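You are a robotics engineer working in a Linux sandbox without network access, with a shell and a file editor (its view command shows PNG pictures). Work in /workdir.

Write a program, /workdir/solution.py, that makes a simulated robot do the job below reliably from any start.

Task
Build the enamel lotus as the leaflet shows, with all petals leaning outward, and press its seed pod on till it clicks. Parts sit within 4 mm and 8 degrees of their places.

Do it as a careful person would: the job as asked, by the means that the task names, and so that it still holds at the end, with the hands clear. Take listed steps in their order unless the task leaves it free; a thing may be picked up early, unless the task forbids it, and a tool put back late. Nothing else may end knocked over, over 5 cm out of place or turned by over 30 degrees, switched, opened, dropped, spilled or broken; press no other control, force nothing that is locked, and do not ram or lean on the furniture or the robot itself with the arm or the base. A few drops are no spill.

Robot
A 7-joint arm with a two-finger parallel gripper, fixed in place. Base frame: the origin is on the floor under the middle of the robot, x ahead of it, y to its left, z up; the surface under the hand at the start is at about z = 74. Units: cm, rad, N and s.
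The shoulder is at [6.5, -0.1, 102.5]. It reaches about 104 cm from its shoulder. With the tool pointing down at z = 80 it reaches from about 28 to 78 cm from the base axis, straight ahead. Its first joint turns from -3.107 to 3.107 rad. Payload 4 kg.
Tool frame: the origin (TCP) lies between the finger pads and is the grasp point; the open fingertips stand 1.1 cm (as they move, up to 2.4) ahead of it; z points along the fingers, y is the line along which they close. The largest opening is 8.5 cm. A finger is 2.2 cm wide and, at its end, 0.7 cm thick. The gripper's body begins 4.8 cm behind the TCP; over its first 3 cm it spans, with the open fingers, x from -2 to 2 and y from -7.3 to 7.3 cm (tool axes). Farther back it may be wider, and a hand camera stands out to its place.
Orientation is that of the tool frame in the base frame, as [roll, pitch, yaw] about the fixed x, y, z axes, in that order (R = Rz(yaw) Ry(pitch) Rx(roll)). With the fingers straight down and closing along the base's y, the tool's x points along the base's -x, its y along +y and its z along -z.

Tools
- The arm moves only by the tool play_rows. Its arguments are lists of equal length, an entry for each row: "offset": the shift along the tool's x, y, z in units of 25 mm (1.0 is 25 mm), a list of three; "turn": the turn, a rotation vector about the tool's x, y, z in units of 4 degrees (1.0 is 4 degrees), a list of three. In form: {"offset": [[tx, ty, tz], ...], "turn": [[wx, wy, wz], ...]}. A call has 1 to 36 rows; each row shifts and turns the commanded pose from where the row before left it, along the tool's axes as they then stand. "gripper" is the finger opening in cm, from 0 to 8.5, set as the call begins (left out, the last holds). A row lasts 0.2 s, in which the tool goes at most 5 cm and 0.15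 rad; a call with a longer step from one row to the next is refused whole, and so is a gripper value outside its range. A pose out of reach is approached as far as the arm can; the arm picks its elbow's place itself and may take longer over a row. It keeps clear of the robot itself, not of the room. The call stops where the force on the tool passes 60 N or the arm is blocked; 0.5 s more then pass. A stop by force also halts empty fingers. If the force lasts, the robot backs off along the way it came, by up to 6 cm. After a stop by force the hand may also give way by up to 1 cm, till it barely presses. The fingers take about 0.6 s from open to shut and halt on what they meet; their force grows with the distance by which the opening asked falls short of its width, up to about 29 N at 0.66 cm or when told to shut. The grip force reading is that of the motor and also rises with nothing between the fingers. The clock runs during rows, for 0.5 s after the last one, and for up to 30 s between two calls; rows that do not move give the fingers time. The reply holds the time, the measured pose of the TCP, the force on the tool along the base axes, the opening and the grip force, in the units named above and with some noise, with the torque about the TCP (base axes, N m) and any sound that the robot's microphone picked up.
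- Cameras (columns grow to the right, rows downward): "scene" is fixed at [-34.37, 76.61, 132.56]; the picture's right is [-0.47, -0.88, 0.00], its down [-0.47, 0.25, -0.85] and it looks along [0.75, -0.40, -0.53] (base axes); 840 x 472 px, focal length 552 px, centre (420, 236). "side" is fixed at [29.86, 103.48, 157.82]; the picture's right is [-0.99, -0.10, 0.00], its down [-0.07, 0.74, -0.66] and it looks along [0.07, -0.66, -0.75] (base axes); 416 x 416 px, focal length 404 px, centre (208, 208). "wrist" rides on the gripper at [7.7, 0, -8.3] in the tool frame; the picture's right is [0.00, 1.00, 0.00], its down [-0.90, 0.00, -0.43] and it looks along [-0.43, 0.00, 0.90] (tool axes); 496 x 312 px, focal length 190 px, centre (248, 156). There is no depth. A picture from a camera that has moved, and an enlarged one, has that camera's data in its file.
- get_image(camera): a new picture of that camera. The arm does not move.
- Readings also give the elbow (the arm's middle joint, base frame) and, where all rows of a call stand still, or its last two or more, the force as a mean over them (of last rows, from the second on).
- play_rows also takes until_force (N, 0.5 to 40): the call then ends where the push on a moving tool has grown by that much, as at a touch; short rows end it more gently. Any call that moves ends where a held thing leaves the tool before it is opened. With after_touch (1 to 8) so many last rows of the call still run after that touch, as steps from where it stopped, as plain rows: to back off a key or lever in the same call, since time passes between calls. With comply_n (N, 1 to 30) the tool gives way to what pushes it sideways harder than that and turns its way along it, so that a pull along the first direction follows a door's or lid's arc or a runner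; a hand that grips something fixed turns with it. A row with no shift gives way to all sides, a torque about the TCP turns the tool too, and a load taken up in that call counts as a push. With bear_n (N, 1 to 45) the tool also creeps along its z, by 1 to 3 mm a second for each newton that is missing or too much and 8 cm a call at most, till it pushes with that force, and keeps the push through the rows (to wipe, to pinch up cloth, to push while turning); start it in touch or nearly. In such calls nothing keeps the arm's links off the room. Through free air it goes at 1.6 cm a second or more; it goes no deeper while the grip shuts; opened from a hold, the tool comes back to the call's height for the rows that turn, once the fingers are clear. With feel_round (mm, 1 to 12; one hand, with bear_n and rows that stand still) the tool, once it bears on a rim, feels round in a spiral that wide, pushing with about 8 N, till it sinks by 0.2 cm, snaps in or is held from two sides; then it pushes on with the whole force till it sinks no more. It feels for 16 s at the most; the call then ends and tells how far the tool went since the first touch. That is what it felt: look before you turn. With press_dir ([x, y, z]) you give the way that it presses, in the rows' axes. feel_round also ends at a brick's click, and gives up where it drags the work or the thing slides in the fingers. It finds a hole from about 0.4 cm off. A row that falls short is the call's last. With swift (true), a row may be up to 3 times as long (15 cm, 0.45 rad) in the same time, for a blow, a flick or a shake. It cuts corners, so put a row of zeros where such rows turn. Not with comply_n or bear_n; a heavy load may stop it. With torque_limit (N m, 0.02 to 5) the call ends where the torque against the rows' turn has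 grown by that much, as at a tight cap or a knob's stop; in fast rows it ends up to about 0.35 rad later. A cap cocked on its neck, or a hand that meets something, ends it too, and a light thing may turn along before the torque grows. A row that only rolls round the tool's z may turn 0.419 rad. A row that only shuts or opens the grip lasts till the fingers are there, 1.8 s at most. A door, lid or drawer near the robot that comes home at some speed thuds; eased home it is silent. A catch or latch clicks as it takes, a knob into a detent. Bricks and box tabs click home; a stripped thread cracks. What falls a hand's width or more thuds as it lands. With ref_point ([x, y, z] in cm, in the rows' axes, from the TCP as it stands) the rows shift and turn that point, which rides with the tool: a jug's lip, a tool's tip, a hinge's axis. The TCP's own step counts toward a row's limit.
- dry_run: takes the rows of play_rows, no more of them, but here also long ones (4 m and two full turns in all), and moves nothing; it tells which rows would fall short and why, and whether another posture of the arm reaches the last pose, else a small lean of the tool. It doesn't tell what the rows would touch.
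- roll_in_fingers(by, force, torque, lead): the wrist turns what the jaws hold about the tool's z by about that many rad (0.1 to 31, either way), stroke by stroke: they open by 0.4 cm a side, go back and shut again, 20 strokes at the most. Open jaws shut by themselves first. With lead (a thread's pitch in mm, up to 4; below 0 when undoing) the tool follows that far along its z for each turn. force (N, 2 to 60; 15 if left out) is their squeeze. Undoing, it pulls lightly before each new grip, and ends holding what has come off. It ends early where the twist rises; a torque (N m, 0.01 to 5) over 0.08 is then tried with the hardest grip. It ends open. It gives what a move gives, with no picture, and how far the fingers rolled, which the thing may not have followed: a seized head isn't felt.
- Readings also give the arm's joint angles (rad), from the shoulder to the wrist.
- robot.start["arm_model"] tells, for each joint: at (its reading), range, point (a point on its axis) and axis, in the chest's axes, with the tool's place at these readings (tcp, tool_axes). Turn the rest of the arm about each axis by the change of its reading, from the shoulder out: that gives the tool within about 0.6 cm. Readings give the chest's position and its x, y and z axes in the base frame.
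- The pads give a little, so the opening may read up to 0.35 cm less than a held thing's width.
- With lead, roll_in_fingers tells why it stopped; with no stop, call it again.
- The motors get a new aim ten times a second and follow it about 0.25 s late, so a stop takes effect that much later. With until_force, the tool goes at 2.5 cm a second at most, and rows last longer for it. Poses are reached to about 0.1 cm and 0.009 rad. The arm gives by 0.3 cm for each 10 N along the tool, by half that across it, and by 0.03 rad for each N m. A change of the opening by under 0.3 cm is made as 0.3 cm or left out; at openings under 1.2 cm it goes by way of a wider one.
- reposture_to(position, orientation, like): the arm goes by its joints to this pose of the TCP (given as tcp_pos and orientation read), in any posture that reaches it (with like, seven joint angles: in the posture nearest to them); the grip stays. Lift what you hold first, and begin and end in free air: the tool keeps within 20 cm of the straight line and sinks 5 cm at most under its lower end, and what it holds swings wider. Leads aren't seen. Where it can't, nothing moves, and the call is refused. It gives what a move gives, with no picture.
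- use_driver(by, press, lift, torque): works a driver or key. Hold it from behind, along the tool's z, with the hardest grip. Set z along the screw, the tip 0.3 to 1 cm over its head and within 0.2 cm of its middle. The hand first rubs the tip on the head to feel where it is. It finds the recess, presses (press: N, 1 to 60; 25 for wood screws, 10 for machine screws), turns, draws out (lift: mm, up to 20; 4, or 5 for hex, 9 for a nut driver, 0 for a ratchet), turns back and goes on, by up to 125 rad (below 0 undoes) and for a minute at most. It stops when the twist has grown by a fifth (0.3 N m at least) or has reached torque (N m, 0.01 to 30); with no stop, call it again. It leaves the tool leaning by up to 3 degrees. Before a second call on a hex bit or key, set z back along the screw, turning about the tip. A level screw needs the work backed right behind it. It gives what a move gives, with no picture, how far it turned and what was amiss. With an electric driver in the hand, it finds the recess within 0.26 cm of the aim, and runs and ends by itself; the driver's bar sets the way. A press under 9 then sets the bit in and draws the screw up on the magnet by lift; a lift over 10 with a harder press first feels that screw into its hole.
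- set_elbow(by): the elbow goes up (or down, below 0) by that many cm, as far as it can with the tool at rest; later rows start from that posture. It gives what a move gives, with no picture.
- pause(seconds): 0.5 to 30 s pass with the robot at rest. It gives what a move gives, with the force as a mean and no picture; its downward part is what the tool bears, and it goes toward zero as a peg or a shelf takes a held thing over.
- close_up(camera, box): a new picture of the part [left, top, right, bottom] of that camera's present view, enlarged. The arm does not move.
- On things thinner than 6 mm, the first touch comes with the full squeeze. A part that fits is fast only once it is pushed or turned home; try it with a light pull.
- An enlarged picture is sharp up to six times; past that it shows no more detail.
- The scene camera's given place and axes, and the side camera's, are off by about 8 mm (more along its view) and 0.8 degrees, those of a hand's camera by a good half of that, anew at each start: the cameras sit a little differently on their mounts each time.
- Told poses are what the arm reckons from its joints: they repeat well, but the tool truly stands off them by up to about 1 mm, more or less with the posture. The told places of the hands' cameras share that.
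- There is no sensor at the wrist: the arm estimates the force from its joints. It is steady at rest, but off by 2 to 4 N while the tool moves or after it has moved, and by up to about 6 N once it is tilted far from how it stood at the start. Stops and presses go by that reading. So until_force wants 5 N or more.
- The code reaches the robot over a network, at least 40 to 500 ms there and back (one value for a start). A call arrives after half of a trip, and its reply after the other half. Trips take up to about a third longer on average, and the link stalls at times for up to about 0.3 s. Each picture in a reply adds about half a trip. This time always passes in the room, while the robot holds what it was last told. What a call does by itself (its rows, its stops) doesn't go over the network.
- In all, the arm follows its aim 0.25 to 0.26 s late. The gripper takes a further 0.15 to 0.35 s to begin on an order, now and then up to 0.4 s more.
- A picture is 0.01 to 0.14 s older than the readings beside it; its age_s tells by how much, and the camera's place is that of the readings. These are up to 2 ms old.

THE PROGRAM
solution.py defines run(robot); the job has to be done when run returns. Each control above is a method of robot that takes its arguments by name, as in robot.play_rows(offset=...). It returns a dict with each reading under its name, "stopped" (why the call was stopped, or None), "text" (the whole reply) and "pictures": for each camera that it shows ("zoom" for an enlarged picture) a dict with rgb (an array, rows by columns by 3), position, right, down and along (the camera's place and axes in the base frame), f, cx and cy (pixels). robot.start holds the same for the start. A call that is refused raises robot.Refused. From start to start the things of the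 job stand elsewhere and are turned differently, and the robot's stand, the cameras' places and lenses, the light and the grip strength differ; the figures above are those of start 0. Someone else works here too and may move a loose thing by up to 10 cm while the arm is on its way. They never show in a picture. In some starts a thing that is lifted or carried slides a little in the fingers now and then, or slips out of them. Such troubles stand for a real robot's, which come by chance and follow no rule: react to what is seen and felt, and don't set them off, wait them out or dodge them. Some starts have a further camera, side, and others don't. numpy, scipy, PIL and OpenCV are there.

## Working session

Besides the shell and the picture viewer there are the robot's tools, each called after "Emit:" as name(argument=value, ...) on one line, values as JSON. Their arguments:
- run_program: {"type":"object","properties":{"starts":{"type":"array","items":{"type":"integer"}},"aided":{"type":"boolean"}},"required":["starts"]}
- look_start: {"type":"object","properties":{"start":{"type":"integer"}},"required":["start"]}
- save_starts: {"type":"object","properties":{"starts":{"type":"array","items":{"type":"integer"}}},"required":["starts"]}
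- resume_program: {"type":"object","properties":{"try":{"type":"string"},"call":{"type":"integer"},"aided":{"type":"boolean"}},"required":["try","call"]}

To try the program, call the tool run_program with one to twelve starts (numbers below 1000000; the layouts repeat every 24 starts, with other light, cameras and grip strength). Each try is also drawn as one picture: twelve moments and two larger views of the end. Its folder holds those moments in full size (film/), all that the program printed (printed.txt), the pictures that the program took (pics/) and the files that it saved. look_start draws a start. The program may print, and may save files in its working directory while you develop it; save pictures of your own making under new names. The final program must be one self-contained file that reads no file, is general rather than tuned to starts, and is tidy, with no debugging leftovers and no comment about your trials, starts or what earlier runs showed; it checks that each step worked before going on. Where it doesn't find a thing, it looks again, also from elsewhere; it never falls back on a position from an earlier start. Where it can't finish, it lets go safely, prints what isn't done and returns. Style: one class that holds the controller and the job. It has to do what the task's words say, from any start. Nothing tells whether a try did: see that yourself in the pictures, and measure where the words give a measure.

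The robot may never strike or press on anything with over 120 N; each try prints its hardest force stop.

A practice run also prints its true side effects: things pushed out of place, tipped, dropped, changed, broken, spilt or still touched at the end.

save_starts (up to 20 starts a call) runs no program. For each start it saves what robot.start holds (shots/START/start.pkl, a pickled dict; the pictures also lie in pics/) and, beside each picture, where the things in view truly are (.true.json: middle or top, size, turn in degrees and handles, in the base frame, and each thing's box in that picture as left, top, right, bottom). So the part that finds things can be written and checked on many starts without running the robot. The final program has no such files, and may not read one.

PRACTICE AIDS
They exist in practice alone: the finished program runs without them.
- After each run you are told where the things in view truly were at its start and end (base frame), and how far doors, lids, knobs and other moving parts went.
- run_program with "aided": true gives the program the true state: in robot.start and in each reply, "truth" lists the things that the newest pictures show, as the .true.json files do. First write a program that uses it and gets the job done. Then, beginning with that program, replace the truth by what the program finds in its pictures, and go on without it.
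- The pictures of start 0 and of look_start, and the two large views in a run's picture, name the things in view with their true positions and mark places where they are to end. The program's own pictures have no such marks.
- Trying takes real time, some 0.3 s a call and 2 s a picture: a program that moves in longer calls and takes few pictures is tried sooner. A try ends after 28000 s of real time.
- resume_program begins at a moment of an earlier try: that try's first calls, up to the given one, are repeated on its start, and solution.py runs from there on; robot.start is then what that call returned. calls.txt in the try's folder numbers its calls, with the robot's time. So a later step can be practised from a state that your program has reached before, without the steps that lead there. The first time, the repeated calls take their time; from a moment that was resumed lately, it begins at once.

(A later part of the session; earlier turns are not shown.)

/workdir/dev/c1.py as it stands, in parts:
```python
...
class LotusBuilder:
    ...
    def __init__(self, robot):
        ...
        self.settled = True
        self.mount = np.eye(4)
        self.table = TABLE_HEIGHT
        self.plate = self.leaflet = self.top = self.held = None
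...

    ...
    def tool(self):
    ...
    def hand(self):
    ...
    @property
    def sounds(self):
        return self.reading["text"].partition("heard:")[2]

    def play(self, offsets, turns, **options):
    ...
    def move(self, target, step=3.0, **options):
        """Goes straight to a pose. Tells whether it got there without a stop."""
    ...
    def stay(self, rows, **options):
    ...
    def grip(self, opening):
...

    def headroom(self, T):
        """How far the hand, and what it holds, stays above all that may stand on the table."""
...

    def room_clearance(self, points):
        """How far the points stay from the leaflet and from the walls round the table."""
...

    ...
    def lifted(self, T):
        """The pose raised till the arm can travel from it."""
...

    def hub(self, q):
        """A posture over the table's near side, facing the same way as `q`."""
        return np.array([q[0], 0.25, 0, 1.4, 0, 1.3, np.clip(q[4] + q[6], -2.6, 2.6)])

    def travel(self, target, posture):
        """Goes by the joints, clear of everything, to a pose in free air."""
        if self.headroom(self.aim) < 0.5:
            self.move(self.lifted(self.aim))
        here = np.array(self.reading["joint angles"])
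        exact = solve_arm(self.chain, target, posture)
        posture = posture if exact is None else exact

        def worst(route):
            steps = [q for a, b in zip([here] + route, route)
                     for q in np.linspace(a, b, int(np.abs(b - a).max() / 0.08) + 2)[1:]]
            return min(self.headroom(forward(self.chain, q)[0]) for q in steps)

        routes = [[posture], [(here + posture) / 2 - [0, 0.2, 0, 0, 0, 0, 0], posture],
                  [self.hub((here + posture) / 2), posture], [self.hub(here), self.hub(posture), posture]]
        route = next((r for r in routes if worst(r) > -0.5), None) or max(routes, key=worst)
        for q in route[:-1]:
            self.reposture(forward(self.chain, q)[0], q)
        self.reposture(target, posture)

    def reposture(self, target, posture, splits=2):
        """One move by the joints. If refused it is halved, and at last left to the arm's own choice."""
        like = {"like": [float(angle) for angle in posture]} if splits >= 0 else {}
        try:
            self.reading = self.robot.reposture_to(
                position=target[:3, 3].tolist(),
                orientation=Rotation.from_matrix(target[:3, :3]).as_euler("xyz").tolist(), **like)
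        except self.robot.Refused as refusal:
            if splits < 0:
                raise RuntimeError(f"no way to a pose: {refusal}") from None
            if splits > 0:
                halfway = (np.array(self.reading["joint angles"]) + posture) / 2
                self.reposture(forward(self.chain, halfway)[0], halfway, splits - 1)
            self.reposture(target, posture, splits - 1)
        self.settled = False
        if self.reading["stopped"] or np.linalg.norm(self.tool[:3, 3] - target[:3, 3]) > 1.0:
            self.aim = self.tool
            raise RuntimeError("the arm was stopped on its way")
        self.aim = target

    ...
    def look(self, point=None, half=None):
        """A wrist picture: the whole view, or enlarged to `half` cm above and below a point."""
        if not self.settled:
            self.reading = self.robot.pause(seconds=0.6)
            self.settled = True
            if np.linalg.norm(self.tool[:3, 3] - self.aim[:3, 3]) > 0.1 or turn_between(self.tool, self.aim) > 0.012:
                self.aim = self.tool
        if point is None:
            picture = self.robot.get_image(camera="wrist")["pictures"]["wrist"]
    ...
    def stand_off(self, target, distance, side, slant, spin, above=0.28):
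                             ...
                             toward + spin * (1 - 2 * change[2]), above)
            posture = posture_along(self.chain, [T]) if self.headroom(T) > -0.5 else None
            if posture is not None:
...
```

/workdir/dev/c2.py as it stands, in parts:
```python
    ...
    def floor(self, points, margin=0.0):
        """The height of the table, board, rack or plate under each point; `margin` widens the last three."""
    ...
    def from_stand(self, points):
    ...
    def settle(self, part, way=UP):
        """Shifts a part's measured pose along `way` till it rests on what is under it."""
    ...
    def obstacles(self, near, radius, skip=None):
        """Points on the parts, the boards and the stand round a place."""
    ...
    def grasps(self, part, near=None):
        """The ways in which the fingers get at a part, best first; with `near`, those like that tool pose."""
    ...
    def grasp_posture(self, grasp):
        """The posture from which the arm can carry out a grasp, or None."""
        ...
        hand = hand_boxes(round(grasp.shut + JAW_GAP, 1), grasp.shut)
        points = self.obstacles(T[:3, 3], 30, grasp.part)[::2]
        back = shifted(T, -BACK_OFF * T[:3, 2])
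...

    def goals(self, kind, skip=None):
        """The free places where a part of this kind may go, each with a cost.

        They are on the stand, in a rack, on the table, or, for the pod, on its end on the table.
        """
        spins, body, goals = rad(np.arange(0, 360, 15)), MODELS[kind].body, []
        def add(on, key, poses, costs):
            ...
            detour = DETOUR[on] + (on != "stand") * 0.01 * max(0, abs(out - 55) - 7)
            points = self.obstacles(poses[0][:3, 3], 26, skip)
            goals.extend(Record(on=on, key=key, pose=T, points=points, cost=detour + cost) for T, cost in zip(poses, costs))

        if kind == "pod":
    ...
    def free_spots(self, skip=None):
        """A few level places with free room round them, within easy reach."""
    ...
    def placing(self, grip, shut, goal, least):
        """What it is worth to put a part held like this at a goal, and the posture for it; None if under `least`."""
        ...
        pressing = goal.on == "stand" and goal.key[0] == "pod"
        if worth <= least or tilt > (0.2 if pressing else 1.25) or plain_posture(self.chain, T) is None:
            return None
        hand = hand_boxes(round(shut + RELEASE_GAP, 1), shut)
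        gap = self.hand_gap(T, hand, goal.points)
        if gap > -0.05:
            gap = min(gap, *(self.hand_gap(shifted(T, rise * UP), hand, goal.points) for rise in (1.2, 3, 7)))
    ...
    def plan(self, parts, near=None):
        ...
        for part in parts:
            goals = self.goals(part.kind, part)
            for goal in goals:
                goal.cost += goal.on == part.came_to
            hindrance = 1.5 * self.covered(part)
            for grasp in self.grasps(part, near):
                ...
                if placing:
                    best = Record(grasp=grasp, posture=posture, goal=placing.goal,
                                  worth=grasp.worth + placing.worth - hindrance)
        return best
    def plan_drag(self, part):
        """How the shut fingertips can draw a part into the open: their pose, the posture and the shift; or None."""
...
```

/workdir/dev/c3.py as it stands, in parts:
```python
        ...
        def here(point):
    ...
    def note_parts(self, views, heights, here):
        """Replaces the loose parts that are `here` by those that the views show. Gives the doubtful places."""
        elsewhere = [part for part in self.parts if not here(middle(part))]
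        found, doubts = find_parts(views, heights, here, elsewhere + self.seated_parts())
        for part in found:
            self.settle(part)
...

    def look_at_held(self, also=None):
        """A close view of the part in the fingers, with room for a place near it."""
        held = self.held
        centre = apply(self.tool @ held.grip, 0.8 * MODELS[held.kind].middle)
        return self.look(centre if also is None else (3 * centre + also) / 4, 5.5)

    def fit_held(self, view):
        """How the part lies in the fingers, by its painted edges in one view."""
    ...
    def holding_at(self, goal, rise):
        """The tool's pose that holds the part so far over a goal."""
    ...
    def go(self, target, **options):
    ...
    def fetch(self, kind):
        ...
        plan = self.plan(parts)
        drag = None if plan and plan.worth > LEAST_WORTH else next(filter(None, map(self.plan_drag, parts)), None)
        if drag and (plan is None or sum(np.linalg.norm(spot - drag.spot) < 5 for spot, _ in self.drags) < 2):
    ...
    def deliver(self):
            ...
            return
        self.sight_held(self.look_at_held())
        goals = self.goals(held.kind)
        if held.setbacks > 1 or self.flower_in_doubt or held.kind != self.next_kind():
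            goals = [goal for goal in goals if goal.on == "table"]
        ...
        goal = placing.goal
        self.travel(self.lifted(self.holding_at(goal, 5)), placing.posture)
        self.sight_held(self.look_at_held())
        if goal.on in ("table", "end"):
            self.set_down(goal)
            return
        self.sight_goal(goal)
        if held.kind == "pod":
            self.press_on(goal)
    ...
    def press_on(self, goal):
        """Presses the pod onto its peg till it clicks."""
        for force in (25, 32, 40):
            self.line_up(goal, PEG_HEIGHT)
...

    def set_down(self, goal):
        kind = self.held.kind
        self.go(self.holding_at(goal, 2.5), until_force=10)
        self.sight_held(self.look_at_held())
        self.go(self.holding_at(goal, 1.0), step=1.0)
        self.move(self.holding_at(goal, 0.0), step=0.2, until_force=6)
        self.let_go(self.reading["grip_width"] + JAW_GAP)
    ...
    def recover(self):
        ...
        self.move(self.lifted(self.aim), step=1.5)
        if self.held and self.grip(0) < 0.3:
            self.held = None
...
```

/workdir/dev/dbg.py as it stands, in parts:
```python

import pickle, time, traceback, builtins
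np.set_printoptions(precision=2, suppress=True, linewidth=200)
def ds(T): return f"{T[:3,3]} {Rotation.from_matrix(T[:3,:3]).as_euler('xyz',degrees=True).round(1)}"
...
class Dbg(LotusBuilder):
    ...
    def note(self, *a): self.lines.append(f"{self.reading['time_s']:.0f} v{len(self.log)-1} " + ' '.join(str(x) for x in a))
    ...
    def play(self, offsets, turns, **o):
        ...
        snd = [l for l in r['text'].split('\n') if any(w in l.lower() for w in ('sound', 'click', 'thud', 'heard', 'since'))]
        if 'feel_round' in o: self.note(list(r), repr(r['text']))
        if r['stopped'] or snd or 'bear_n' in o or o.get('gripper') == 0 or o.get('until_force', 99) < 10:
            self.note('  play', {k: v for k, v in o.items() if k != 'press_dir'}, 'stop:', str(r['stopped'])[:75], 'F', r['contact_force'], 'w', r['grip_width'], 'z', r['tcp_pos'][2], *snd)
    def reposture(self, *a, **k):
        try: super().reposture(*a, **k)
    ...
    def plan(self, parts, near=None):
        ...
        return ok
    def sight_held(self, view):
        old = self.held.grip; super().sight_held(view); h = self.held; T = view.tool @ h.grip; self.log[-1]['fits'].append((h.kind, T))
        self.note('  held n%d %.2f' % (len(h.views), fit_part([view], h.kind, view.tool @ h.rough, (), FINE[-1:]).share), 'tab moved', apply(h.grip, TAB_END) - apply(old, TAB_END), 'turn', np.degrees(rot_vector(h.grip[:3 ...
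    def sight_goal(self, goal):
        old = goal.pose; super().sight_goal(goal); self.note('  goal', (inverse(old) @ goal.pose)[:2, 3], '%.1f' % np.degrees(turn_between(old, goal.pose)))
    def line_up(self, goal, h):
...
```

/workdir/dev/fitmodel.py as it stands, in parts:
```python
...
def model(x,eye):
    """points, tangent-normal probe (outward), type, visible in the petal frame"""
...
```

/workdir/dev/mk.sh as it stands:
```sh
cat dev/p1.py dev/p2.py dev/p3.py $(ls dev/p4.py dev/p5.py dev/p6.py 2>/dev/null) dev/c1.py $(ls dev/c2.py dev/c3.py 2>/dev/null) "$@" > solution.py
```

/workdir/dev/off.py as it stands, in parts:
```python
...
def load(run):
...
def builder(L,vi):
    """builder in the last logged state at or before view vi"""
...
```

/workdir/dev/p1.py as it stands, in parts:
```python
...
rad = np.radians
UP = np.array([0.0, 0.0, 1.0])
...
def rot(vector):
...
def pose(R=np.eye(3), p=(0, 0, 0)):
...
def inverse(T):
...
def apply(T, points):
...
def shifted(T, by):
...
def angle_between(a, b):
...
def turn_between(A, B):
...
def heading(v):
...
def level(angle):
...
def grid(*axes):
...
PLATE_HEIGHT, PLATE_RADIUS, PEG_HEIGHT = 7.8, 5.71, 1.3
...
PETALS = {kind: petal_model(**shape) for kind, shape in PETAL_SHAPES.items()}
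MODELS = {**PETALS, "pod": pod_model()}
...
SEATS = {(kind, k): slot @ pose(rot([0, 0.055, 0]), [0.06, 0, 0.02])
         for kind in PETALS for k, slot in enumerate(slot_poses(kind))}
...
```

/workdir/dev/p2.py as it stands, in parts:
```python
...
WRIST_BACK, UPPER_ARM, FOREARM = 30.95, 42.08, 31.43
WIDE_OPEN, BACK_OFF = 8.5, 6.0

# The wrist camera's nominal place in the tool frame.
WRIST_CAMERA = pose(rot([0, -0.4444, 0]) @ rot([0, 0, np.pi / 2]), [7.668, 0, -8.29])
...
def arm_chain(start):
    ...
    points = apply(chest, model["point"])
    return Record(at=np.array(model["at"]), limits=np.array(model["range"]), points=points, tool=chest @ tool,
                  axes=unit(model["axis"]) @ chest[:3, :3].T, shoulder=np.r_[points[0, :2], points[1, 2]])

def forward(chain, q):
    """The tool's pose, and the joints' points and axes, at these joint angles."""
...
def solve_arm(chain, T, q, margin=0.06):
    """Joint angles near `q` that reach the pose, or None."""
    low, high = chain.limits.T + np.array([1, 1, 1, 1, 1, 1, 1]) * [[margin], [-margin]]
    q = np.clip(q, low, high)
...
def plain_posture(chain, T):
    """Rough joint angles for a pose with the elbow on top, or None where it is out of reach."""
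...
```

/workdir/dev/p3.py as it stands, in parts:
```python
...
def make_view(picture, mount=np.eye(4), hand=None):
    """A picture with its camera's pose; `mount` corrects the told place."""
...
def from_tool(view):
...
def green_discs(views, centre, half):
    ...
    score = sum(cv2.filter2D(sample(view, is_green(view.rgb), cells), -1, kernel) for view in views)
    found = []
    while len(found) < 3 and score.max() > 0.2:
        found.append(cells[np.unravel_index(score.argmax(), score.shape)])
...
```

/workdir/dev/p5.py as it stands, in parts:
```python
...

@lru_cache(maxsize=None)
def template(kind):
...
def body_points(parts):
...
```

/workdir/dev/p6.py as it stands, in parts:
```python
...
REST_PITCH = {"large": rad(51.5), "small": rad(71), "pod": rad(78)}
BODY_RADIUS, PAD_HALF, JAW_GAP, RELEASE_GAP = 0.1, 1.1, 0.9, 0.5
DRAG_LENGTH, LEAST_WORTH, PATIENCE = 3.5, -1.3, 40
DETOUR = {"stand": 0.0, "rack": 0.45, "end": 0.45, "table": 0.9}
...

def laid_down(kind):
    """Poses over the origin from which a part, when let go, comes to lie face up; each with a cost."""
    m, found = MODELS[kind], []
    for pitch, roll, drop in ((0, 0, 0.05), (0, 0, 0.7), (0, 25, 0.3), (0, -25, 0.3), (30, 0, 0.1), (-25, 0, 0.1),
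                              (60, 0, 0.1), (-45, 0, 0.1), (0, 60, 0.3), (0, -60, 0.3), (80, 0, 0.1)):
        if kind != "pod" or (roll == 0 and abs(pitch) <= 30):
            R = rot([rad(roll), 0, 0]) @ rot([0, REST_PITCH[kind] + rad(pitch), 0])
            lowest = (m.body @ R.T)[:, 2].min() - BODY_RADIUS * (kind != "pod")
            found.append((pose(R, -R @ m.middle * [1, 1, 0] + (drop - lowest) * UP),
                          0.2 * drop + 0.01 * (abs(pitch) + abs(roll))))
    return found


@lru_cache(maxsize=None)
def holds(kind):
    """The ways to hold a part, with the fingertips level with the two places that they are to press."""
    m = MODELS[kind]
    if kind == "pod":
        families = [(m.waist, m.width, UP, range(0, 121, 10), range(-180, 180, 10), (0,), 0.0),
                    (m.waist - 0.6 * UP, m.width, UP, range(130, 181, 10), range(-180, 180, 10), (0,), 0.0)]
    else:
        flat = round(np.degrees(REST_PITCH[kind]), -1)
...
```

```bash
cd /workdir; export OMP_NUM_THREADS=1; cat > dev/t13.py <<'E'
exec(open('dev/off.py').read())
L=load('runs/020_start1')
b=builder(L,193); part=[x for x in b.parts if x.kind=='small'][0]
G=b.grasps(part); goals=b.goals('small',part)
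print(b.free_spots(part))
for g in G:
    t=[(np.degrees(angle_between((x.pose@inverse(g.grip))[:3,2],-UP)),x.cost) for x in goals if x.on=='table']
    print(g.shut,'%.2f'%g.worth,g.tool[:3,2],ds(g.grip),b.grasp_posture(g) is not None,min(t))
for k in PETALS:
    m=MODELS[k]
    from scipy.spatial import ConvexHull
    H=ConvexHull(m.body); com=m.body[:-40].mean(0); seen=set()
    for eq,s in zip(H.equations,H.simplices):
        n=eq[:3]; p=com-(n@com+eq[3])*n; A=m.body[s]; w=np.linalg.lstsq(np.r_[A.T,[[1,1,1]]],np.r_[p,1],rcond=None)[0]
        if w.min()>-.02: print(k,'tilt %.0f'%np.degrees(angle_between(-n,UP)),n,'waist h %.2f'%(-(n@m.waist+eq[3])+.1),'collar %.2f'%(-(n@(0.2*UP)+eq[3])+.1))
E
python dev/t13.py
```

```text
[array([ 5.21, 57.61, 74.03]), array([46.21, 47.65, 74.03]), array([71.57, -8.96, 74.03])]
1.4 0.11 [-0.06  0.03 -1.  ] [ 0.61 -0.    2.02] [ 0. 70.  0.] True (np.float64(99.00000000000004), np.float64(1.7356303182805686))
1.4 0.11 [-0.06  0.03 -1.  ] [-0.61  0.    2.02] [   0.   70. -180.] False (np.float64(99.00000000000004), np.float64(1.7356303182805686))
1.4 0.04 [-0.31  0.01 -0.95] [0.6  0.   2.13] [ 0. 85.  0.] True (np.float64(114.00000000000003), np.float64(1.7294395102393196))
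1.4 0.04 [-0.31  0.01 -0.95] [-0.6   0.    2.13] [   0.   85. -180.] True (np.float64(114.00000000000003), np.float64(1.7294395102393196))
1.4 -0.03 [-0.55 -0.01 -0.84] [ 0.6  -0.    2.23] [-180.   80. -180.] True (np.float64(105.99999999999997), np.float64(1.411858057582392))
1.4 -0.03 [-0.55 -0.01 -0.84] [-0.6   0.    2.23] [-180.   80.    0.] True (np.float64(105.99999999999997), np.float64(1.411858057582392))
1.4 -0.07 [ 0.45  0.06 -0.89] [-0.93  0.    2.02] [-0. 40.  0.] False (np.float64(69.0), np.float64(1.7294395102393196))
1.4 -0.07 [ 0.45  0.06 -0.89] [0.93 0.   2.02] [   0.   40. -180.] False (np.float64(69.0), np.float64(1.7294395102393196))
1.4 -0.08 [ 0.66  0.07 -0.74] [-0.88  0.    2.03] [-0. 25.  0.] False (np.float64(53.99999999999997), np.float64(1.8214710529215894))
1.4 -0.08 [ 0.66  0.07 -0.74] [0.88 0.   2.03] [   0.   25. -180.] False (np.float64(53.99999999999997), np.float64(1.8214710529215894))
1.4 -0.10 [-0.74 -0.03 -0.67] [0.62 0.   2.3 ] [-180.   65. -180.] False (np.float64(91.0), np.float64(1.3794395102393195))
1.4 -0.10 [-0.74 -0.03 -0.67] [-0.62  0.    2.3 ] [180.  65.   0.] True (np.float64(91.0), np.float64(1.3794395102393195))
1.4 -0.14 [ 0.83  0.08 -0.55] [-0.83  0.    2.02] [-0. 10.  0.] False (np.float64(39.0), np.float64(1.7294395102393196))
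1.4 -0.14 [ 0.83  0.08 -0.55] [0.83 0.   2.02] [   0.   10. -180.] False (np.float64(39.0), np.float64(1.7294395102393196))
large tilt 52 [ 0.79  0.   -0.61] waist h 0.98 collar 1.14
large tilt 134 [-0.71 -0.    0.7 ] waist h 0.10 collar 0.40
small tilt 113 [-0.92 -0.    0.38] waist h 0.20 collar 0.42
small tilt 73 [ 0.95  0.   -0.3 ] waist h 0.56 collar 0.69
```

```bash
cd /workdir; cat > dev/ed.py <<'E'
def sub(f,a,b,n=1):
    f='/workdir/dev/'+f+'.py'; s=open(f).read(); assert s.count(a)>=1,(f,a); assert n is None or s.count(a)==n,(f,a,s.count(a)); open(f,'w').write(s.replace(a,b))
def between(f,a,z,b):
    """replace from the start of a up to (not including) z"""
    f='/workdir/dev/'+f+'.py'; s=open(f).read(); i=s.index(a); j=s.index(z,i+1); open(f,'w').write(s[:i]+b+s[j:])
E
python - <<'E'
exec(open('dev/ed.py').read())
sub('p2','WIDE_OPEN, BACK_OFF = 8.5, 6.0\n','WIDE_OPEN, BACK_OFF = 8.5, 6.0\nSHOULDER_TURN = 2.0  # Farther round, the upper arm comes to the robot\'s own mast.\n')
sub('p2','''    return Record(at=np.array(model["at"]), limits=np.array(model["range"]), points=points, tool=chest @ tool,
''','''    limits = np.array(model["range"])
    limits[0] = limits[0].clip(-SHOULDER_TURN, SHOULDER_TURN)
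    return Record(at=np.array(model["at"]), limits=limits, points=points, tool=chest @ tool,
''')
sub('p2','chain.limits.T + np.array([1, 1, 1, 1, 1, 1, 1]) * [[margin], [-margin]]','chain.limits.T + [[margin], [-margin]]')
between('c1','    def headroom(self, T):','    def room_clearance','''    def rest(self):
        """Lets the arm come to rest, and takes its pose for the commanded one where the two have parted."""
        if not self.settled:
            self.reading = self.robot.pause(seconds=0.6)
            self.settled = True
            if np.linalg.norm(self.tool[:3, 3] - self.aim[:3, 3]) > 0.1 or turn_between(self.tool, self.aim) > 0.012:
                self.aim = self.tool

    def extent(self, T):
        """Points round the hand and what it holds."""
        held = [apply(self.held.grip, MODELS[self.held.kind].body[::6])] if self.held else []
        return apply(T, np.vstack([self.hand.corners, *held]))

    def headroom(self, T):
        """How far the hand, and what it holds, stays above all that may stand on the table."""
        points = self.extent(T)
        roof = np.full(len(points), self.table + 10.0)
        if self.plate is not None:
            roof[self.from_stand(points) < 17] = self.table + 15.5
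        return (points[:, 2] - roof).min()

    def clearance(self, T):
        return min(self.headroom(T), self.room_clearance(self.extent(T)) - 2)

    def from_edge(self, points):
        """How far inside the table's near edge and ends each point lies."""
        x, y, _ = apply(inverse(self.top.frame), points).T
        return np.min([y, x - self.top.ends[0], self.top.ends[1] - x], axis=0)

''')
between('c1','    def hub(self, q):','    def reposture','''    def hub(self, q):
        """A posture over the table's near side, facing the same way as `q`."""
        return np.array([q[0], 0.35, 0, 1.45, 0, 1.3, np.clip(q[4] + q[6], -2.6, 2.6)])

    def low_route(self, here, there):
        """Postures from one to another that keep the hand low, on an arc round the arm's foot."""
        ends = [forward(self.chain, q)[0][:3, 3] - self.chain.shoulder for q in (here, there)]
        count = int(np.abs(there - here).max() / 0.9) + 3
        arc = np.linspace(*[(heading(p), np.hypot(*p[:2]), p[2]) for p in ends], count)
        route = []
        for q, (bearing, out, height) in zip(np.linspace(here, there, count)[1:-1], arc[1:-1]):
            place = self.chain.shoulder + out * level(bearing) + (height + 1.5) * UP
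            exact = solve_arm(self.chain, self.lifted(pose(forward(self.chain, q)[0][:3, :3], place)), q)
            route.append(q if exact is None else exact)
        return route + [there]

    def route(self, here, there):
        """The postures on a way that is clear of everything and carries a part low over the table."""
        best = None
        for route in ([there], self.low_route(here, there), [self.hub((here + there) / 2), there],
                      [self.hub(here), self.hub(there), there]):
            steps = [forward(self.chain, q)[0] for a, b in zip([here] + route, route)
                     for q in np.linspace(a, b, int(np.abs(b - a).max() / 0.08) + 2)[1:]]
            fault = 10 * max(0, -0.5 - min(map(self.clearance, steps)))
            if self.held:
                places = np.array(steps)[:, :3, 3]
                inside = self.from_edge(places)
                fault += max(0, min(8, inside[0] - 1, inside[-1] - 1) - inside.min())
                fault += 0.3 * max(0, places[:, 2].max() - places[[0, -1], 2].max() - 6)
            if best is None or fault < best.fault:
                best = Record(route=route, fault=fault)
            if fault == 0:
                break
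        return best.route

    def travel(self, target, posture):
        """Goes by the joints, clear of everything, to a pose in free air."""
        if self.headroom(self.aim) < 0.5:
            self.move(self.lifted(self.aim))
        exact = solve_arm(self.chain, target, posture)
        posture = posture if exact is None else exact
        for q in self.route(np.array(self.reading["joint angles"]), posture)[:-1]:
            self.reposture(forward(self.chain, q)[0], q)
        self.reposture(target, posture)

''')
between('c1','        if not self.settled:\n            self.reading = self.robot.pause(seconds=0.6)\n            self.settled = True\n            if np.linalg.norm(self.tool[:3, 3] - self.aim[:3, 3]) > 0.1 or turn_between(self.tool, self.aim) > 0.012:\n                self.aim = self.tool\n        if point is None','        if point is None','        self.rest()\n')
sub('c1','if self.headroom(T) > -0.5 else None','if self.clearance(T) > -0.5 else None')
# planner
sub('c2','points = self.obstacles(T[:3, 3], 30, grasp.part)[::2]','points = self.obstacles(T[:3, 3], 45, grasp.part)[::2]')
sub('c2','points = self.obstacles(poses[0][:3, 3], 26, skip)','points = self.obstacles(poses[0][:3, 3], 48, skip)')
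sub('c2','''        found = []
        while len(found) < 3 and worth.max() > 0:''','''        worth -= 0.2 * np.maximum(0, 20 - self.from_edge(spots))
        found = []
        while len(found) < 3 and worth.max() > (0 if found else -9):''')
sub('c2','''        if worth <= least or tilt > (0.2 if pressing else 1.25) or plain_posture(self.chain, T) is None:
            return None
''','''        if worth <= least or tilt > (0.2 if pressing else 1.25) or plain_posture(self.chain, T) is None:
            return None
        if by_collar(shut) and goal.on != "table":
            return None
''')
between('p6','def laid_down(kind):','@lru_cache','''def laid_down(kind):
    """Poses over the origin in which a part may be let go, each with a cost.

    From all but the last, which is a petal's rest on its face, it comes to lie face up.
    """
    m, rest = MODELS[kind], REST_PITCH[kind]
    ways = [(pitch, roll, drop, 0.2 * drop + 0.01 * (abs(pitch) + abs(roll))) for pitch, roll, drop in RELEASES
            if kind != "pod" or (roll == 0 and abs(pitch) <= 30)]
    found = []
    for pitch, roll, drop, cost in ways + [(175, 0, 0.1, 2.2)] * (kind != "pod"):
        R = rot([rad(roll), 0, 0]) @ rot([0, rest + rad(pitch), 0])
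        lowest = (m.body @ R.T)[:, 2].min() - BODY_RADIUS * (kind != "pod")
        found.append((pose(R, -R @ m.middle * [1, 1, 0] + (drop - lowest) * UP), cost))
    return found


def by_collar(opening):
    return opening < 2.2


''')
sub('p6','''BODY_RADIUS, PAD_HALF''','''# Ways to let a part go on the table: pitch and roll from its rest (degrees), and the gap under it.
RELEASES = ((0, 0, 0.05), (0, 0, 0.7), (0, 25, 0.3), (0, -25, 0.3), (30, 0, 0.1), (-25, 0, 0.1),
            (60, 0, 0.1), (-45, 0, 0.1), (0, 60, 0.3), (0, -60, 0.3), (80, 0, 0.1))
BODY_RADIUS, PAD_HALF''')
# parts
sub('c3','''        elsewhere = [part for part in self.parts if not here(middle(part))]
''','''        elsewhere = [part for part in self.parts
                     if not (here(middle(part)) and all(in_frame(view, middle(part)[None])[0] for view in views))]
''')
sub('c3','''        self.aim = self.tool
        self.go(shifted(self.aim, 3 * UP), step=0.6)
''','''        self.move(shifted(self.aim, 3 * UP), step=0.6)
        self.rest()
''')
between('c3','    def sight_held(self, view):','        eye = ','''    def check_held(self):
        """Looks how the part lies in the fingers. They hide a petal that they hold by its collar."""
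        if self.reading["grip_width"] < 0.3:
            raise RuntimeError("the part has left the fingers")
        if not by_collar(self.held.shut):
            self.sight_held(self.look_at_held())

    def sight_held(self, view):
        """Measures how the part lies in the fingers, by this view and the last two if it has not slid since."""
        held, rough, view = self.held, self.fit_held(view), from_tool(view)
''')
sub('c3','''        held = self.held
        if self.reading["grip_width"] < 0.3:
            raise RuntimeError("the part has left the fingers")
        if held.kind == "pod":''','''        held = self.held
        if held.kind == "pod":''')
sub('c3','''            return
        self.sight_held(self.look_at_held())
        goals''','''            return
        self.check_held()
        goals''')
sub('c3','''        self.travel(self.lifted(self.holding_at(goal, 5)), placing.posture)
        self.sight_held(self.look_at_held())
        if goal.on in ("table", "end"):
            self.set_down(goal)
            return
        self.sight_goal(goal)
''','''        hover = self.lifted(self.holding_at(goal, 5))
        if goal.on in ("table", "end"):
            self.travel(hover, placing.posture)
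            self.set_down(goal)
            return
        self.travel(self.vantage(hover, goal, placing.posture), placing.posture)
        self.check_held()
        self.sight_goal(goal)
        self.go(self.lifted(self.holding_at(goal, 5)))
''')
sub('c3','''        kind = self.held.kind
        self.go(self.holding_at(goal, 2.5), until_force=10)
        self.sight_held(self.look_at_held())
''','''        kind = self.held.kind
        self.check_held()
        self.go(self.holding_at(goal, 2.5), until_force=10)
        self.check_held()
''')
sub('c3','''    def sight_goal(self, goal):''','''    def vantage(self, hover, goal, posture):
        """A pose near `hover` from which the camera sees the surroundings of a goal past the hand and the part."""
        view = make_view(self.robot.start["pictures"]["wrist"], hand=self.hand)
        patch = level_cells(goal.pose[:3, 3], 4.0, 1.0).reshape(-1, 3)
        body = apply(self.held.grip, MODELS[self.held.kind].body)

        def worth(shift):
            view.tool = self.lifted(shifted(hover, shift))
            view.camera = view.tool @ WRIST_CAMERA
            if solve_arm(self.chain, view.tool, posture, 0.2) is None or self.clearance(view.tool) < 0:
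                return -1.0
            overhang = max(0, 5 - self.from_edge(view.tool[None, :3, 3])[0])
            return in_sight(view, patch, apply(view.tool, body)).mean() - 0.03 * (np.linalg.norm(shift) + overhang)

        return self.lifted(shifted(hover, max(grid(*[(0, -4, 4, -8, 8, -12, 12)] * 2, [0.0]), key=worth)))

    def sight_goal(self, goal):''')
between('c3','        for force in (25, 32, 40):','    def set_down','''        for force in (25, 35, 45):
            self.line_up(goal, PEG_HEIGHT)
            self.go(self.holding_at(goal, PEG_HEIGHT + 0.3), step=0.5)
            self.move(self.holding_at(goal, 0.0), step=0.15, until_force=6)
            if (self.tool @ self.held.grip)[2, 3] > goal.pose[2, 3] + PEG_HEIGHT / 2:
                self.stay(3, bear_n=force, feel_round=5, press_dir=self.down)
            on_peg = (self.tool @ self.held.grip)[2, 3] < goal.pose[2, 3] + PEG_HEIGHT / 2
            if on_peg and not self.heard_click:
                self.stay(10, bear_n=force, press_dir=self.down)
            self.clicked = on_peg and self.heard_click
            if self.clicked:
                return
            self.move(shifted(self.aim, 2 * UP), step=0.3, until_force=10)
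            self.rest()
        raise RuntimeError("the seed pod does not click")

''')
sub('c1','''    def sounds(self):
        return self.reading["text"].partition("heard:")[2]
''','''    def heard_click(self):
        return any(sound in str(self.reading.get("heard")) for sound in ("snap", "click"))
''')
sub('dbg','''        if 'feel_round' in o: self.note(list(r), repr(r['text']))
''','')
sub('dbg','''    def reposture(self, *a, **k):''','''    def move(self, target, step=3.0, **o):
        ok = super().move(target, step, **o); d = self.tool[:3, 3] - target[:3, 3]
        if not self.reading['stopped'] and (np.linalg.norm(d) > .2 or not ok): self.note('  OFF', ok, d, '%.3f' % turn_between(self.tool, target), np.array(self.reading['joint angles']), [l for l in self.reading['text'].split('\\n') if 'short' in l])
        return ok
    def route(self, here, there):
        r = super().route(here, there)
        if self.held:
            S = [forward(self.chain, q)[0] for a, b in zip([here] + r, r) for q in np.linspace(a, b, 12)]; P = np.array(S)[:, :3, 3]
            self.note('  route', len(r), 'edge %.0f' % self.from_edge(P).min(), 'top %.0f' % P[:, 2].max(), 'clear %.1f' % min(map(self.clearance, S)))
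        return r
    def reposture(self, *a, **k):''')
sub('dbg','import pickle, time, traceback, builtins','import pickle, time, traceback, warnings\nwarnings.filterwarnings("ignore", "Gimbal")')
E
cat dev/t7.py
```

```text
exec(open('dev/off.py').read())
A=pickle.load(open('dev/parts.pkl','rb'))
def rundir(n): return f'runs/015_start{n}' if n<10 else f'runs/016_start{n}'
def world(n):
    L=load(rundir(n)); b=LotusBuilder(Record(start=L['start'])); b.top,b.leaflet,b.plate,b.boards=L['top'],L['leaflet'],L['plate'],L['boards']; b.table=b.plate[2,3]-7.8
    b.parts=A[n]
    for p in b.parts:
        p.came_to=None; p.pose=p.pose@pose(rot([0,rad(1.1)*(p.kind!='pod'),0])); b.settle(p)
    return b
if __name__=='__main__':
  for n in [int(a) for a in sys.argv[1:]] or range(20):
    if n==6 : continue
    b=world(n); o=[]; t0=time.time()
    for kind in MODELS:
        for _ in range(16):
            P=[p for p in b.parts if p.kind==kind]
            if not P: break
            pl=b.plan(P)
            if not pl and len(b.drags)<4:
                d=next(filter(None,map(b.plan_drag,P)),None)
                if d: o.append('DRAG%s%d/%d'%(d.spot[:2].round(),np.degrees(heading(d.way)),np.degrees(angle_between(d.tool[:3,2],-UP)))); b.drags.append((d.spot,d.way)); d.part.pose=shifted(d.part.pose,DRAG_LENGTH*d.way); b.settle(d.part); continue
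            if not pl: o.append('NONE'+str([middle(p).round(0) for p in P])); b.parts=[p for p in b.parts if p.kind!=kind]; break
            g=pl.grasp; p=g.part; z=(inverse(g.grip))[:3,2]
            o.append('%s%s%s%d/%.1f'%(kind[0],pl.goal.on[0].upper(),'c' if g.shut<2 else '',np.degrees(angle_between(g.tool[:3,2],-UP)),g.worth))
            if pl.goal.on=='stand': b.flower.add(pl.goal.key); b.parts=[q for q in b.parts if q is not p]
            else: p.pose=pl.goal.pose if pl.goal.on!='table' else flat_pose(middle(Record(kind=kind,pose=pl.goal.pose)),heading(pl.goal.pose[:3,1])-np.pi/2)@laid_down(kind)[0][0]; w=body_points([p]); p.pose=shifted(p.pose,-(pl.goal.on=='table')*((w[:,2]-b.floor(w)).min()-.1)*UP); p.came_to=pl.goal.on
    print(n,' '.join(o),'%.0fs'%(time.time()-t0),flush=True)
```

```bash
cd /workdir; export OMP_NUM_THREADS=1; python - <<'E'
exec(open('dev/ed.py').read())
between('c3','    def look_at_held(self, also=None):','    def fit_held','''    def feel_held(self):
        self.rest()
        if self.reading["grip_width"] < self.held.shut - 1.0:
            raise RuntimeError("the part has left the fingers")

    def look_at_held(self, also=None):
        """A close view of the part in the fingers, with room for a place near it."""
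        self.feel_held()
        centre = apply(self.tool @ self.held.grip, 0.8 * MODELS[self.held.kind].middle)
        return self.look(centre if also is None else (3 * centre + also) / 4, 5.5)

''')
sub('c3','''        if self.reading["grip_width"] < 0.3:
            raise RuntimeError("the part has left the fingers")
        if not by_collar''','''        self.feel_held()
        if not by_collar''')
sub('c3','if self.held and self.grip(0) < 0.3:','if self.held and self.grip(0) < self.held.shut - 1.0:')
sub('p6','ways + [(175, 0, 0.1, 2.2)] * (kind != "pod")','ways + [(175, 0, 0.1, 2.2)] * (kind in PETALS)')
E
cat > dev/t14.py <<'E'
# random drops (face up / down, pod any) -> planner chain
__name__='x'; exec(open('dev/t7.py').read())
DOWN={'large':-134,'small':-113.5}
def rest(b,kind,xy,yaw,pitch):
    R=rot([0,0,yaw])@rot([0,rad(pitch),0]); p=Record(kind=kind,pose=pose(R,np.r_[xy[:2],80]-R@MODELS[kind].middle*[1,1,0]),came_to=None)
    w=body_points([p]); gap=w[:,2]-b.floor(w); p.pose=shifted(p.pose,-(gap.min()-.1*(kind!='pod'))*UP); return p,np.ptp(b.floor(w))
def chain(b,p,o):
    b.parts=[p]; b.drags=[]; kind=p.kind
    for _ in range(9):
        p=b.parts[0]; pl=b.plan([p])
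        if not pl:
            d=b.plan_drag(p)
            if not d: o.append('NONE'); return False
            o.append('DRAG'); b.drags.append((d.spot,d.way)); p.pose=shifted(p.pose,DRAG_LENGTH*d.way); b.settle(p); continue
        g=pl.grasp; T=pl.goal.pose; down=pl.goal.on=='table' and kind!='pod' and (T@MODELS[kind].blade)[2,2]<-.9
        o.append('%s%s%s%d/%.1f'%(pl.goal.on[0].upper(),'c' if g.shut<2 else '','v'*int(down),np.degrees(angle_between(g.tool[:3,2],-UP)),pl.worth))
        if pl.goal.on=='stand': return True
        if pl.goal.on=='table': p=rest(b,kind,apply(T,MODELS[kind].middle),heading(T[:3,1])-np.pi/2,DOWN[kind] if down else np.degrees(REST_PITCH[kind]))[0]
        else: p.pose=T
        p.came_to=pl.goal.on; b.parts=[p]
    return False
rng=np.random.default_rng(int(sys.argv[1]))
for it in range(int(sys.argv[2])):
    n=int(rng.choice([0,1,2,3,4,5,7,8,9,10,11,12,13,14,15])); b=world(n); kind=sys.argv[3].split(',')[it%len(sys.argv[3].split(','))]
    keys=list(SEATS); b.flower=set(keys[:{'large':4,'small':9,'pod':10}[kind]])
    while 1:
        xy=b.boards[rng.integers(2)][:3,3]+rng.uniform(-22,22,3)
        p,rough=rest(b,kind,xy,rng.uniform(0,6.3),DOWN.get(kind,180))
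        if rough==0 and b.from_edge(xy[None])[0]>4 and b.from_stand(xy)>11 and b.room_clearance(xy[None])>8 and np.linalg.norm(xy[:2]-b.chain.shoulder[:2])<80 and b.floor(xy[None])[0]<76: break
    o=[]; t0=time.time(); ok=chain(b,p,o); print(n,kind,xy[:2].round(),ok,' '.join(o),'%.0fs'%(time.time()-t0),flush=True)
E
(timeout 500 python dev/t14.py 1 16 large,small > /tmp/a.txt 2>&1 &) ; timeout 500 python dev/t14.py 2 15 large,small,pod; sleep 20; cat /tmp/a.txt
```

```text
13 large [12. 76.] True Tc55/-1.9 S1/0.6 1s
13 small [47.  7.] True Tc56/-1.7 R21/0.2 S0/0.5 6s
1 pod [35. 51.] True T49/-0.5 E27/0.2 S0/0.5 27s
13 large [67. -0.] False Tcv3/-3.0 Tcv3/-4.1 Tcv3/-4.1 Tcv3/-4.1 Tcv3/-4.1 Tcv3/-4.1 Tcv3/-4.1 Tcv3/-4.1 Tcv3/-4.1 2s
3 small [48.  0.] True Tc26/-2.0 R0/-0.1 S0/0.5 4s
0 pod [17. 75.] True DRAG DRAG T19/-0.9 E27/0.2 S0/0.5 33s
10 large [52.  8.] True Tcv3/-3.0 Tc40/-3.0 S1/0.6 1s
13 small [52.  9.] True Tc26/-2.0 R0/-0.1 S0/0.5 3s
9 pod [77. -2.] True T39/-0.5 E27/0.2 S0/0.5 20s
5 large [31. 54.] True Tc41/-2.0 S1/0.6 1s
8 small [43. 30.] True Tv3/-2.9 Tc41/-2.8 R0/-0.1 S0/0.5 3s
14 pod [ 6. 70.] True T39/-0.4 E27/0.2 S0/0.5 18s
15 large [-0. 72.] True Tcv19/-3.1 Tc41/-3.0 S1/0.6 1s
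2 small [10. 74.] True Tcv18/-3.0 Tc56/-2.7 R0/-0.1 S0/0.5 4s
8 pod [57. 48.] True T9/-1.0 E27/0.2 S0/0.5 20s
8 large [ 78. -35.] True Tc55/-1.9 S1/0.6 1s
14 small [74.  5.] True Tc41/-1.8 R0/-0.1 S0/0.5 3s
12 large [11. 75.] False DRAG DRAG Tcv4/-3.0 Tcv3/-4.0 Tcv3/-4.0 Tcv3/-4.0 Tcv3/-4.0 Tcv3/-4.0 Tcv3/-4.0 3s
9 small [47. 23.] True Tc41/-1.8 R0/-0.1 S0/0.5 3s
15 large [-1. 71.] True Tc41/-2.0 S1/0.6 0s
7 small [46. 27.] True DRAG Tv3/-2.9 Tc41/-2.8 R0/-0.1 S0/0.5 3s
13 large [73.  6.] False Tcv3/-3.0 Tcv3/-4.1 Tcv3/-4.1 Tcv3/-4.1 Tcv3/-4.1 Tcv3/-4.1 Tcv3/-4.1 Tcv3/-4.1 Tcv3/-4.1 2s
4 small [ 51. -44.] True Tc41/-1.8 R0/-0.1 S0/0.5 2s
3 large [26. 49.] True Tc25/-2.1 S1/0.6 1s
11 small [13. 66.] True Tv3/-3.0 R43/-0.4 S0/0.5 5s
13 large [12. 74.] False Tcv19/-3.1 Tcv3/-4.1 Tcv3/-4.1 Tcv3/-4.1 Tcv3/-4.1 Tcv3/-4.1 Tcv3/-4.1 Tcv3/-4.1 Tcv3/-4.1 2s
12 small [78.  2.] False Tcv18/-3.1 Tcv3/-3.9 Tcv3/-3.9 Tcv3/-3.9 Tcv3/-3.9 Tcv3/-3.9 Tcv3/-3.9 Tcv3/-3.9 Tcv3/-3.9 2s
1 large [67. 35.] True Tcv3/-3.0 Tc41/-3.0 S1/0.6 1s
10 small [56. 25.] True Tv3/-3.0 Tc41/-2.8 R0/-0.1 S0/0.5 4s
9 large [ 4. 52.] True Tcv3/-3.0 Tc55/-2.9 S1/0.6 1s
14 small [83. -8.] True Tc41/-1.8 R0/-0.1 S0/0.5 3s
```

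```bash
cd /workdir; export OMP_NUM_THREADS=1; cat > dev/t15.py <<'E'
sys_argv=__import__('sys').argv; sys_argv[1:]=['1','0','large']; exec(open('dev/t14.py').read())
for n in (13,12,0,5,9):
    b=world(n); b.parts=[]
    for kind in ('large',):
        b.flower=set(list(SEATS)[:9])
        for spot in b.free_spots():
            o=[]
            for spin in range(0,360,30):
                p=rest(b,kind,spot,heading(b.chain.shoulder-spot)+rad(spin),DOWN[kind])[0]; b.parts=[p]; pl=b.plan([p]); o.append('%4.1f'%pl.worth if pl else ' -- ')
            b.parts=[]; print(n,spot[:2].round(),'r%d'%np.linalg.norm(spot[:2]-b.chain.shoulder[:2]),'edge %d'%b.from_edge(spot[None])[0],' '.join(o))
E
python dev/t15.py
```

```text
13 [24. 55.] r58 edge 22 -2.1 -3.1 -3.1 -3.1 -2.1 -3.0 -3.1 -3.0 -2.1 -2.0 -2.1 -2.1
13 [68. 14.] r63 edge 24 -2.0 -2.0 -2.0 -3.1 -3.1 -3.1 -3.0 -3.0 -3.4 -2.1  --  -2.0
13 [57. 23.] r55 edge 22 -1.2 -1.1 -1.7  --  -2.1  --   --  -1.4  --  -2.1 -2.1  -- 
12 [40. 52.] r62 edge 29 -2.1 -3.0 -3.0 -3.0 -3.0 -3.0 -3.0 -3.0 -3.0 -1.9 -1.9 -2.0
12 [26. 55.] r58 edge 22 -2.1 -2.1 -2.0 -2.0 -2.1 -3.0 -3.1  --   --  -2.0 -2.0 -2.1
12 [71. 10.] r65 edge 21 -2.0 -2.0 -2.0 -3.0 -3.1 -3.1 -3.0 -3.0 -3.4 -2.1  --  -2.0
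0 [59. 27.] r59 edge 25 -2.1 -1.9 -2.0 -2.0 -2.1 -3.0 -3.0 -3.0 -2.1 -1.9 -3.0 -3.0
0 [27. 50.] r53 edge 19  --  -3.1 -3.1 -3.1 -2.1 -3.0 -3.3 -3.2 -2.1 -2.1  --  -1.8
0 [ 5. 58.] r58 edge 10 -2.1 -1.9 -2.0 -2.0 -2.1 -3.0 -3.0 -3.0 -3.0 -3.0 -2.0 -1.9
5 [55. 27.] r55 edge 27 -3.0 -1.9 -2.0 -2.0 -2.1 -3.0 -3.0 -3.0 -2.1 -1.9 -2.1 -3.0
5 [27. 49.] r53 edge 24 -2.1 -2.1 -2.1 -1.9 -2.1 -3.0 -3.0  --  -2.1 -2.0 -2.0 -2.0
5 [75. 10.] r69 edge 27 -2.0 -2.0 -1.9 -3.0 -3.1 -3.1 -3.1 -3.1 -3.1 -3.0 -1.9 -2.0
9 [32. 44.] r51 edge 20 -2.1 -2.1 -3.0 -3.0 -3.0 -2.1 -3.0 -2.1 -2.1 -2.0 -2.0 -2.1
9 [ 3. 60.] r60 edge 10 -2.0 -1.9 -2.0 -2.0 -2.1 -3.0 -3.0 -3.0 -3.0 -3.0 -2.0 -1.9
9 [25. 54.] r57 edge 21  --  -2.1 -2.0 -2.0 -2.1 -3.0 -3.4  --  -2.1  --  -1.6 -1.3
```

```bash
cd /workdir; export OMP_NUM_THREADS=1; python - <<'E'
exec(open('dev/ed.py').read())
sub('c2','''    def goals(self, kind, skip=None):
        """The free places where a part of this kind may go, each with a cost.

        They are on the stand, in a rack, on the table, or, for the pod, on its end on the table.
        """''','''    def goals(self, kind, came_to, skip=None):
        """The free places where a part of this kind may go, each with a cost.

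        They are on the stand, in a rack, on the table, or, for the pod, on its end on the table.
        Those like the place that it last came to cost more, by varying amounts, so that no try repeats itself.
        """''')
sub('c2','''            goals.extend(Record(on=on, key=key, pose=T, points=points, cost=detour + cost) for T, cost in zip(poses, costs))
''','''            costs = detour + np.array(costs) + (on == came_to) * self.random.uniform(0.8, 1.5, len(poses))
            goals.extend(Record(on=on, key=key, pose=T, points=points, cost=cost) for T, cost in zip(poses, costs))
''')
sub('c2','''            goals = self.goals(part.kind, part)
            for goal in goals:
                goal.cost += goal.on == part.came_to
''','''            goals = self.goals(part.kind, part.came_to, part)
''')
sub('c2','''                    best = Record(grasp=grasp, posture=posture, goal=placing.goal,
''','''                    best = Record(grasp=grasp, posture=posture, goal=placing.goal, ease=grasp.worth - hindrance,
''')
sub('c3','''        goals = self.goals(held.kind)
''','''        goals = self.goals(held.kind, held.came_from)
''')
sub('c3','''        for goal in goals:
            goal.cost += goal.on == held.came_from
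''','')
sub('c3','plan.worth > LEAST_WORTH','plan.ease > LEAST_EASE')
sub('p6','DRAG_LENGTH, LEAST_WORTH, PATIENCE = 3.5, -1.3, 40','DRAG_LENGTH, LEAST_EASE, PATIENCE = 3.5, -0.5, 40')
sub('c1','''        self.mount = np.eye(4)
''','''        self.random = np.random.default_rng(1)
        self.mount = np.eye(4)
''')
E
(timeout 500 python dev/t14.py 1 16 large,small > /tmp/a.txt 2>&1 &) ; timeout 560 python dev/t7.py 0 1 2 3 4 5 7 8 9 10 11 12; cat /tmp/a.txt; sh dev/mk.sh dev/dbg.py
```

```text
0 lS14/0.7 lTc3/0.2 lS1/0.6 lTc33/0.0 lS1/0.6 lTc30/-0.1 lS1/0.6 lTc9/-0.1 lS31/0.5 sS8/0.7 sS2/0.7 sR52/0.1 sS0/0.5 sTc43/0.0 sR0/0.6 sS0/0.5 sTc19/-0.1 sR0/0.6 sS0/0.5 pE13/0.7 pS0/0.5 33s
1 lS3/0.6 lS11/0.6 lS15/0.5 lS2/0.2 lR14/0.5 lS0/0.8 sS53/0.3 sR41/0.4 sS0/0.8 sR15/0.3 sS0/0.5 sTc30/-0.2 sR0/0.6 sS0/0.5 DRAG[57. 14.]-120/0 sR20/0.6 sS0/0.5 pE27/0.7 pS0/0.5 31s
2 lS24/0.6 lS16/0.7 lS3/0.6 lS14/0.5 lTc39/0.1 lS21/0.6 sS20/0.1 sT3/0.7 sS21/0.4 sR44/0.1 sS0/0.5 sT8/0.4 sR0/0.6 sS0/0.5 sTc17/0.2 sR0/0.6 sS0/0.5 pT25/0.6 pE33/0.2 pS0/0.5 32s
3 lS9/0.7 lS9/0.7 lS5/0.5 lS7/0.4 lTc22/0.2 lS11/0.7 sS6/0.2 sT2/0.7 sR10/0.5 sS0/0.8 sR14/0.2 sS0/0.5 sTc34/0.2 sR0/0.6 sS0/0.5 DRAG[79. 16.]0/14 sT27/0.4 sR10/0.5 sS0/0.5 pE31/0.7 pS0/0.5 33s
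4 lS1/0.7 lS13/0.7 lS1/0.7 lS9/0.7 lR2/0.6 lS0/0.8 sR3/0.3 sS0/0.8 sR9/0.1 sS0/0.8 sT11/0.5 sR0/0.6 sS0/0.5 sTc12/-0.1 sR0/0.6 sS0/0.5 sTc4/-0.2 sR0/0.6 sS0/0.5 pE12/0.7 pS0/0.5 33s
5 lS2/0.7 lS5/0.5 lS13/0.6 lS13/0.2 lR2/0.2 lS0/0.8 sS19/0.1 sR27/0.4 sS0/0.8 sR4/0.2 sS0/0.5 sTc2/0.2 sR0/0.6 sS0/0.5 sTc29/0.0 sR0/0.6 sS0/0.5 pE14/0.7 pS0/0.5 32s
7 lS9/0.5 lS5/0.4 lR11/0.1 lS0/0.8 lR12/0.0 lS0/0.8 lTc3/0.2 lTc1/0.2 lS1/0.7 sS22/0.5 sS18/0.2 sR3/0.3 sS0/0.5 sTc32/-0.0 sR0/0.6 sS0/0.5 DRAG[60.  1.]-120/0 sR12/0.5 sS0/0.5 pT12/0.7 pE27/0.7 pS0/0.5 32s
8 lS11/0.7 lS11/0.7 lS6/0.4 lT38/0.6 lS1/0.7 lTc21/0.1 lS11/0.7 sR5/0.5 sS0/0.8 sR20/0.4 sS0/0.8 sTc7/0.2 sR0/0.6 sS0/0.5 sTc5/0.0 sR0/0.6 sS0/0.5 DRAG[ 72. -16.]-30/0 sTc13/-0.2 sR0/0.6 sS0/0.5 pE20/0.7 pS0/0.5 39s
9 lS2/0.7 lS7/0.7 lS14/0.5 lS22/0.2 lR15/0.1 lS0/0.8 sS31/0.4 sS46/-0.0 sR24/0.2 sS0/0.5 sT26/0.3 sR0/0.6 sS0/0.5 sTc2/0.1 sR0/0.6 sS0/0.5 pE22/0.7 pS0/0.5 32s
10 lS17/0.7 lS19/0.6 lS6/0.6 lS29/0.4 lTc31/-0.3 lS21/0.6 sS48/0.4 sS16/0.3 sR19/0.4 sS0/0.5 sR3/0.3 sS0/0.5 sTc25/0.2 sR0/0.6 sS0/0.5 pT29/0.7 pE27/0.7 pS0/0.5 34s
11 lS4/0.6 lS14/0.5 lS5/0.6 lS21/0.5 lTc46/0.2 lTc1/0.2 lS31/0.6 sR2/0.1 sS0/0.8 sTc9/0.2 sTc18/-0.2 sR0/0.5 sS0/0.8 sTc0/0.2 sR0/0.6 sS0/0.5 DRAG[73.  8.]-59/0 sTc17/-0.1 sTc0/0.2 sR0/0.5 sS0/0.5 DRAG[57.  7.]-105/0 sR4/0.5 pE20/0.7 pS0/0.8 20s
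12 lS8/0.7 lS2/0.6 lS13/0.4 lTc13/-0.0 lS1/0.6 lTc50/0.1 lS31/0.6 sS2/0.7 sS28/0.6 sT10/0.5 sR0/0.6 sS0/0.5 sTc14/0.2 sR0/0.6 sS0/0.5 DRAG[71. 20.]0/0 sT16/0.2 sR0/0.6 sS0/0.5 pT11/0.7 pE27/0.7 pS0/0.5 38s
8 large [ 78. -35.] True Tc55/-1.9 S1/0.6 1s
14 small [74.  5.] True Tc41/-1.8 R0/-0.1 S0/0.5 3s
12 large [11. 75.] True DRAG DRAG Tcv4/-3.0 Tcv3/-3.8 Tcv3/-3.8 Tc41/-2.8 S1/0.6 3s
9 small [47. 23.] True Tc41/-1.8 R0/-0.1 S0/0.5 2s
15 large [-1. 71.] True Tc41/-2.0 S1/0.6 0s
7 small [46. 27.] True DRAG Tv3/-2.9 Tc41/-2.7 R0/-0.1 S0/0.5 3s
13 large [73.  6.] True Tcv3/-3.0 Tcv3/-4.0 Tcv3/-4.0 Tc41/-3.0 S1/0.6 1s
4 small [ 51. -44.] True Tc41/-1.8 R0/-0.1 S0/0.5 2s
3 large [26. 49.] True Tc25/-2.1 S1/0.6 1s
11 small [13. 66.] True Tv3/-3.0 R43/-0.4 S0/0.5 4s
13 large [12. 74.] True Tcv19/-3.1 Tcv3/-4.0 Tcv3/-4.0 Tc41/-3.0 S1/0.6 1s
12 small [78.  2.] True Tcv18/-3.1 Tcv3/-3.8 Tc41/-2.8 R0/-0.1 S0/0.5 3s
1 large [67. 35.] True Tcv3/-3.0 Tc41/-2.8 S1/0.6 1s
10 small [56. 25.] True Tv3/-3.0 Tc41/-2.7 R0/-0.1 S0/0.5 3s
9 large [ 4. 52.] True Tcv3/-3.0 Tc55/-2.7 S1/0.6 1s
14 small [83. -8.] True Tc41/-1.8 R0/-0.1 S0/0.5 2s
```

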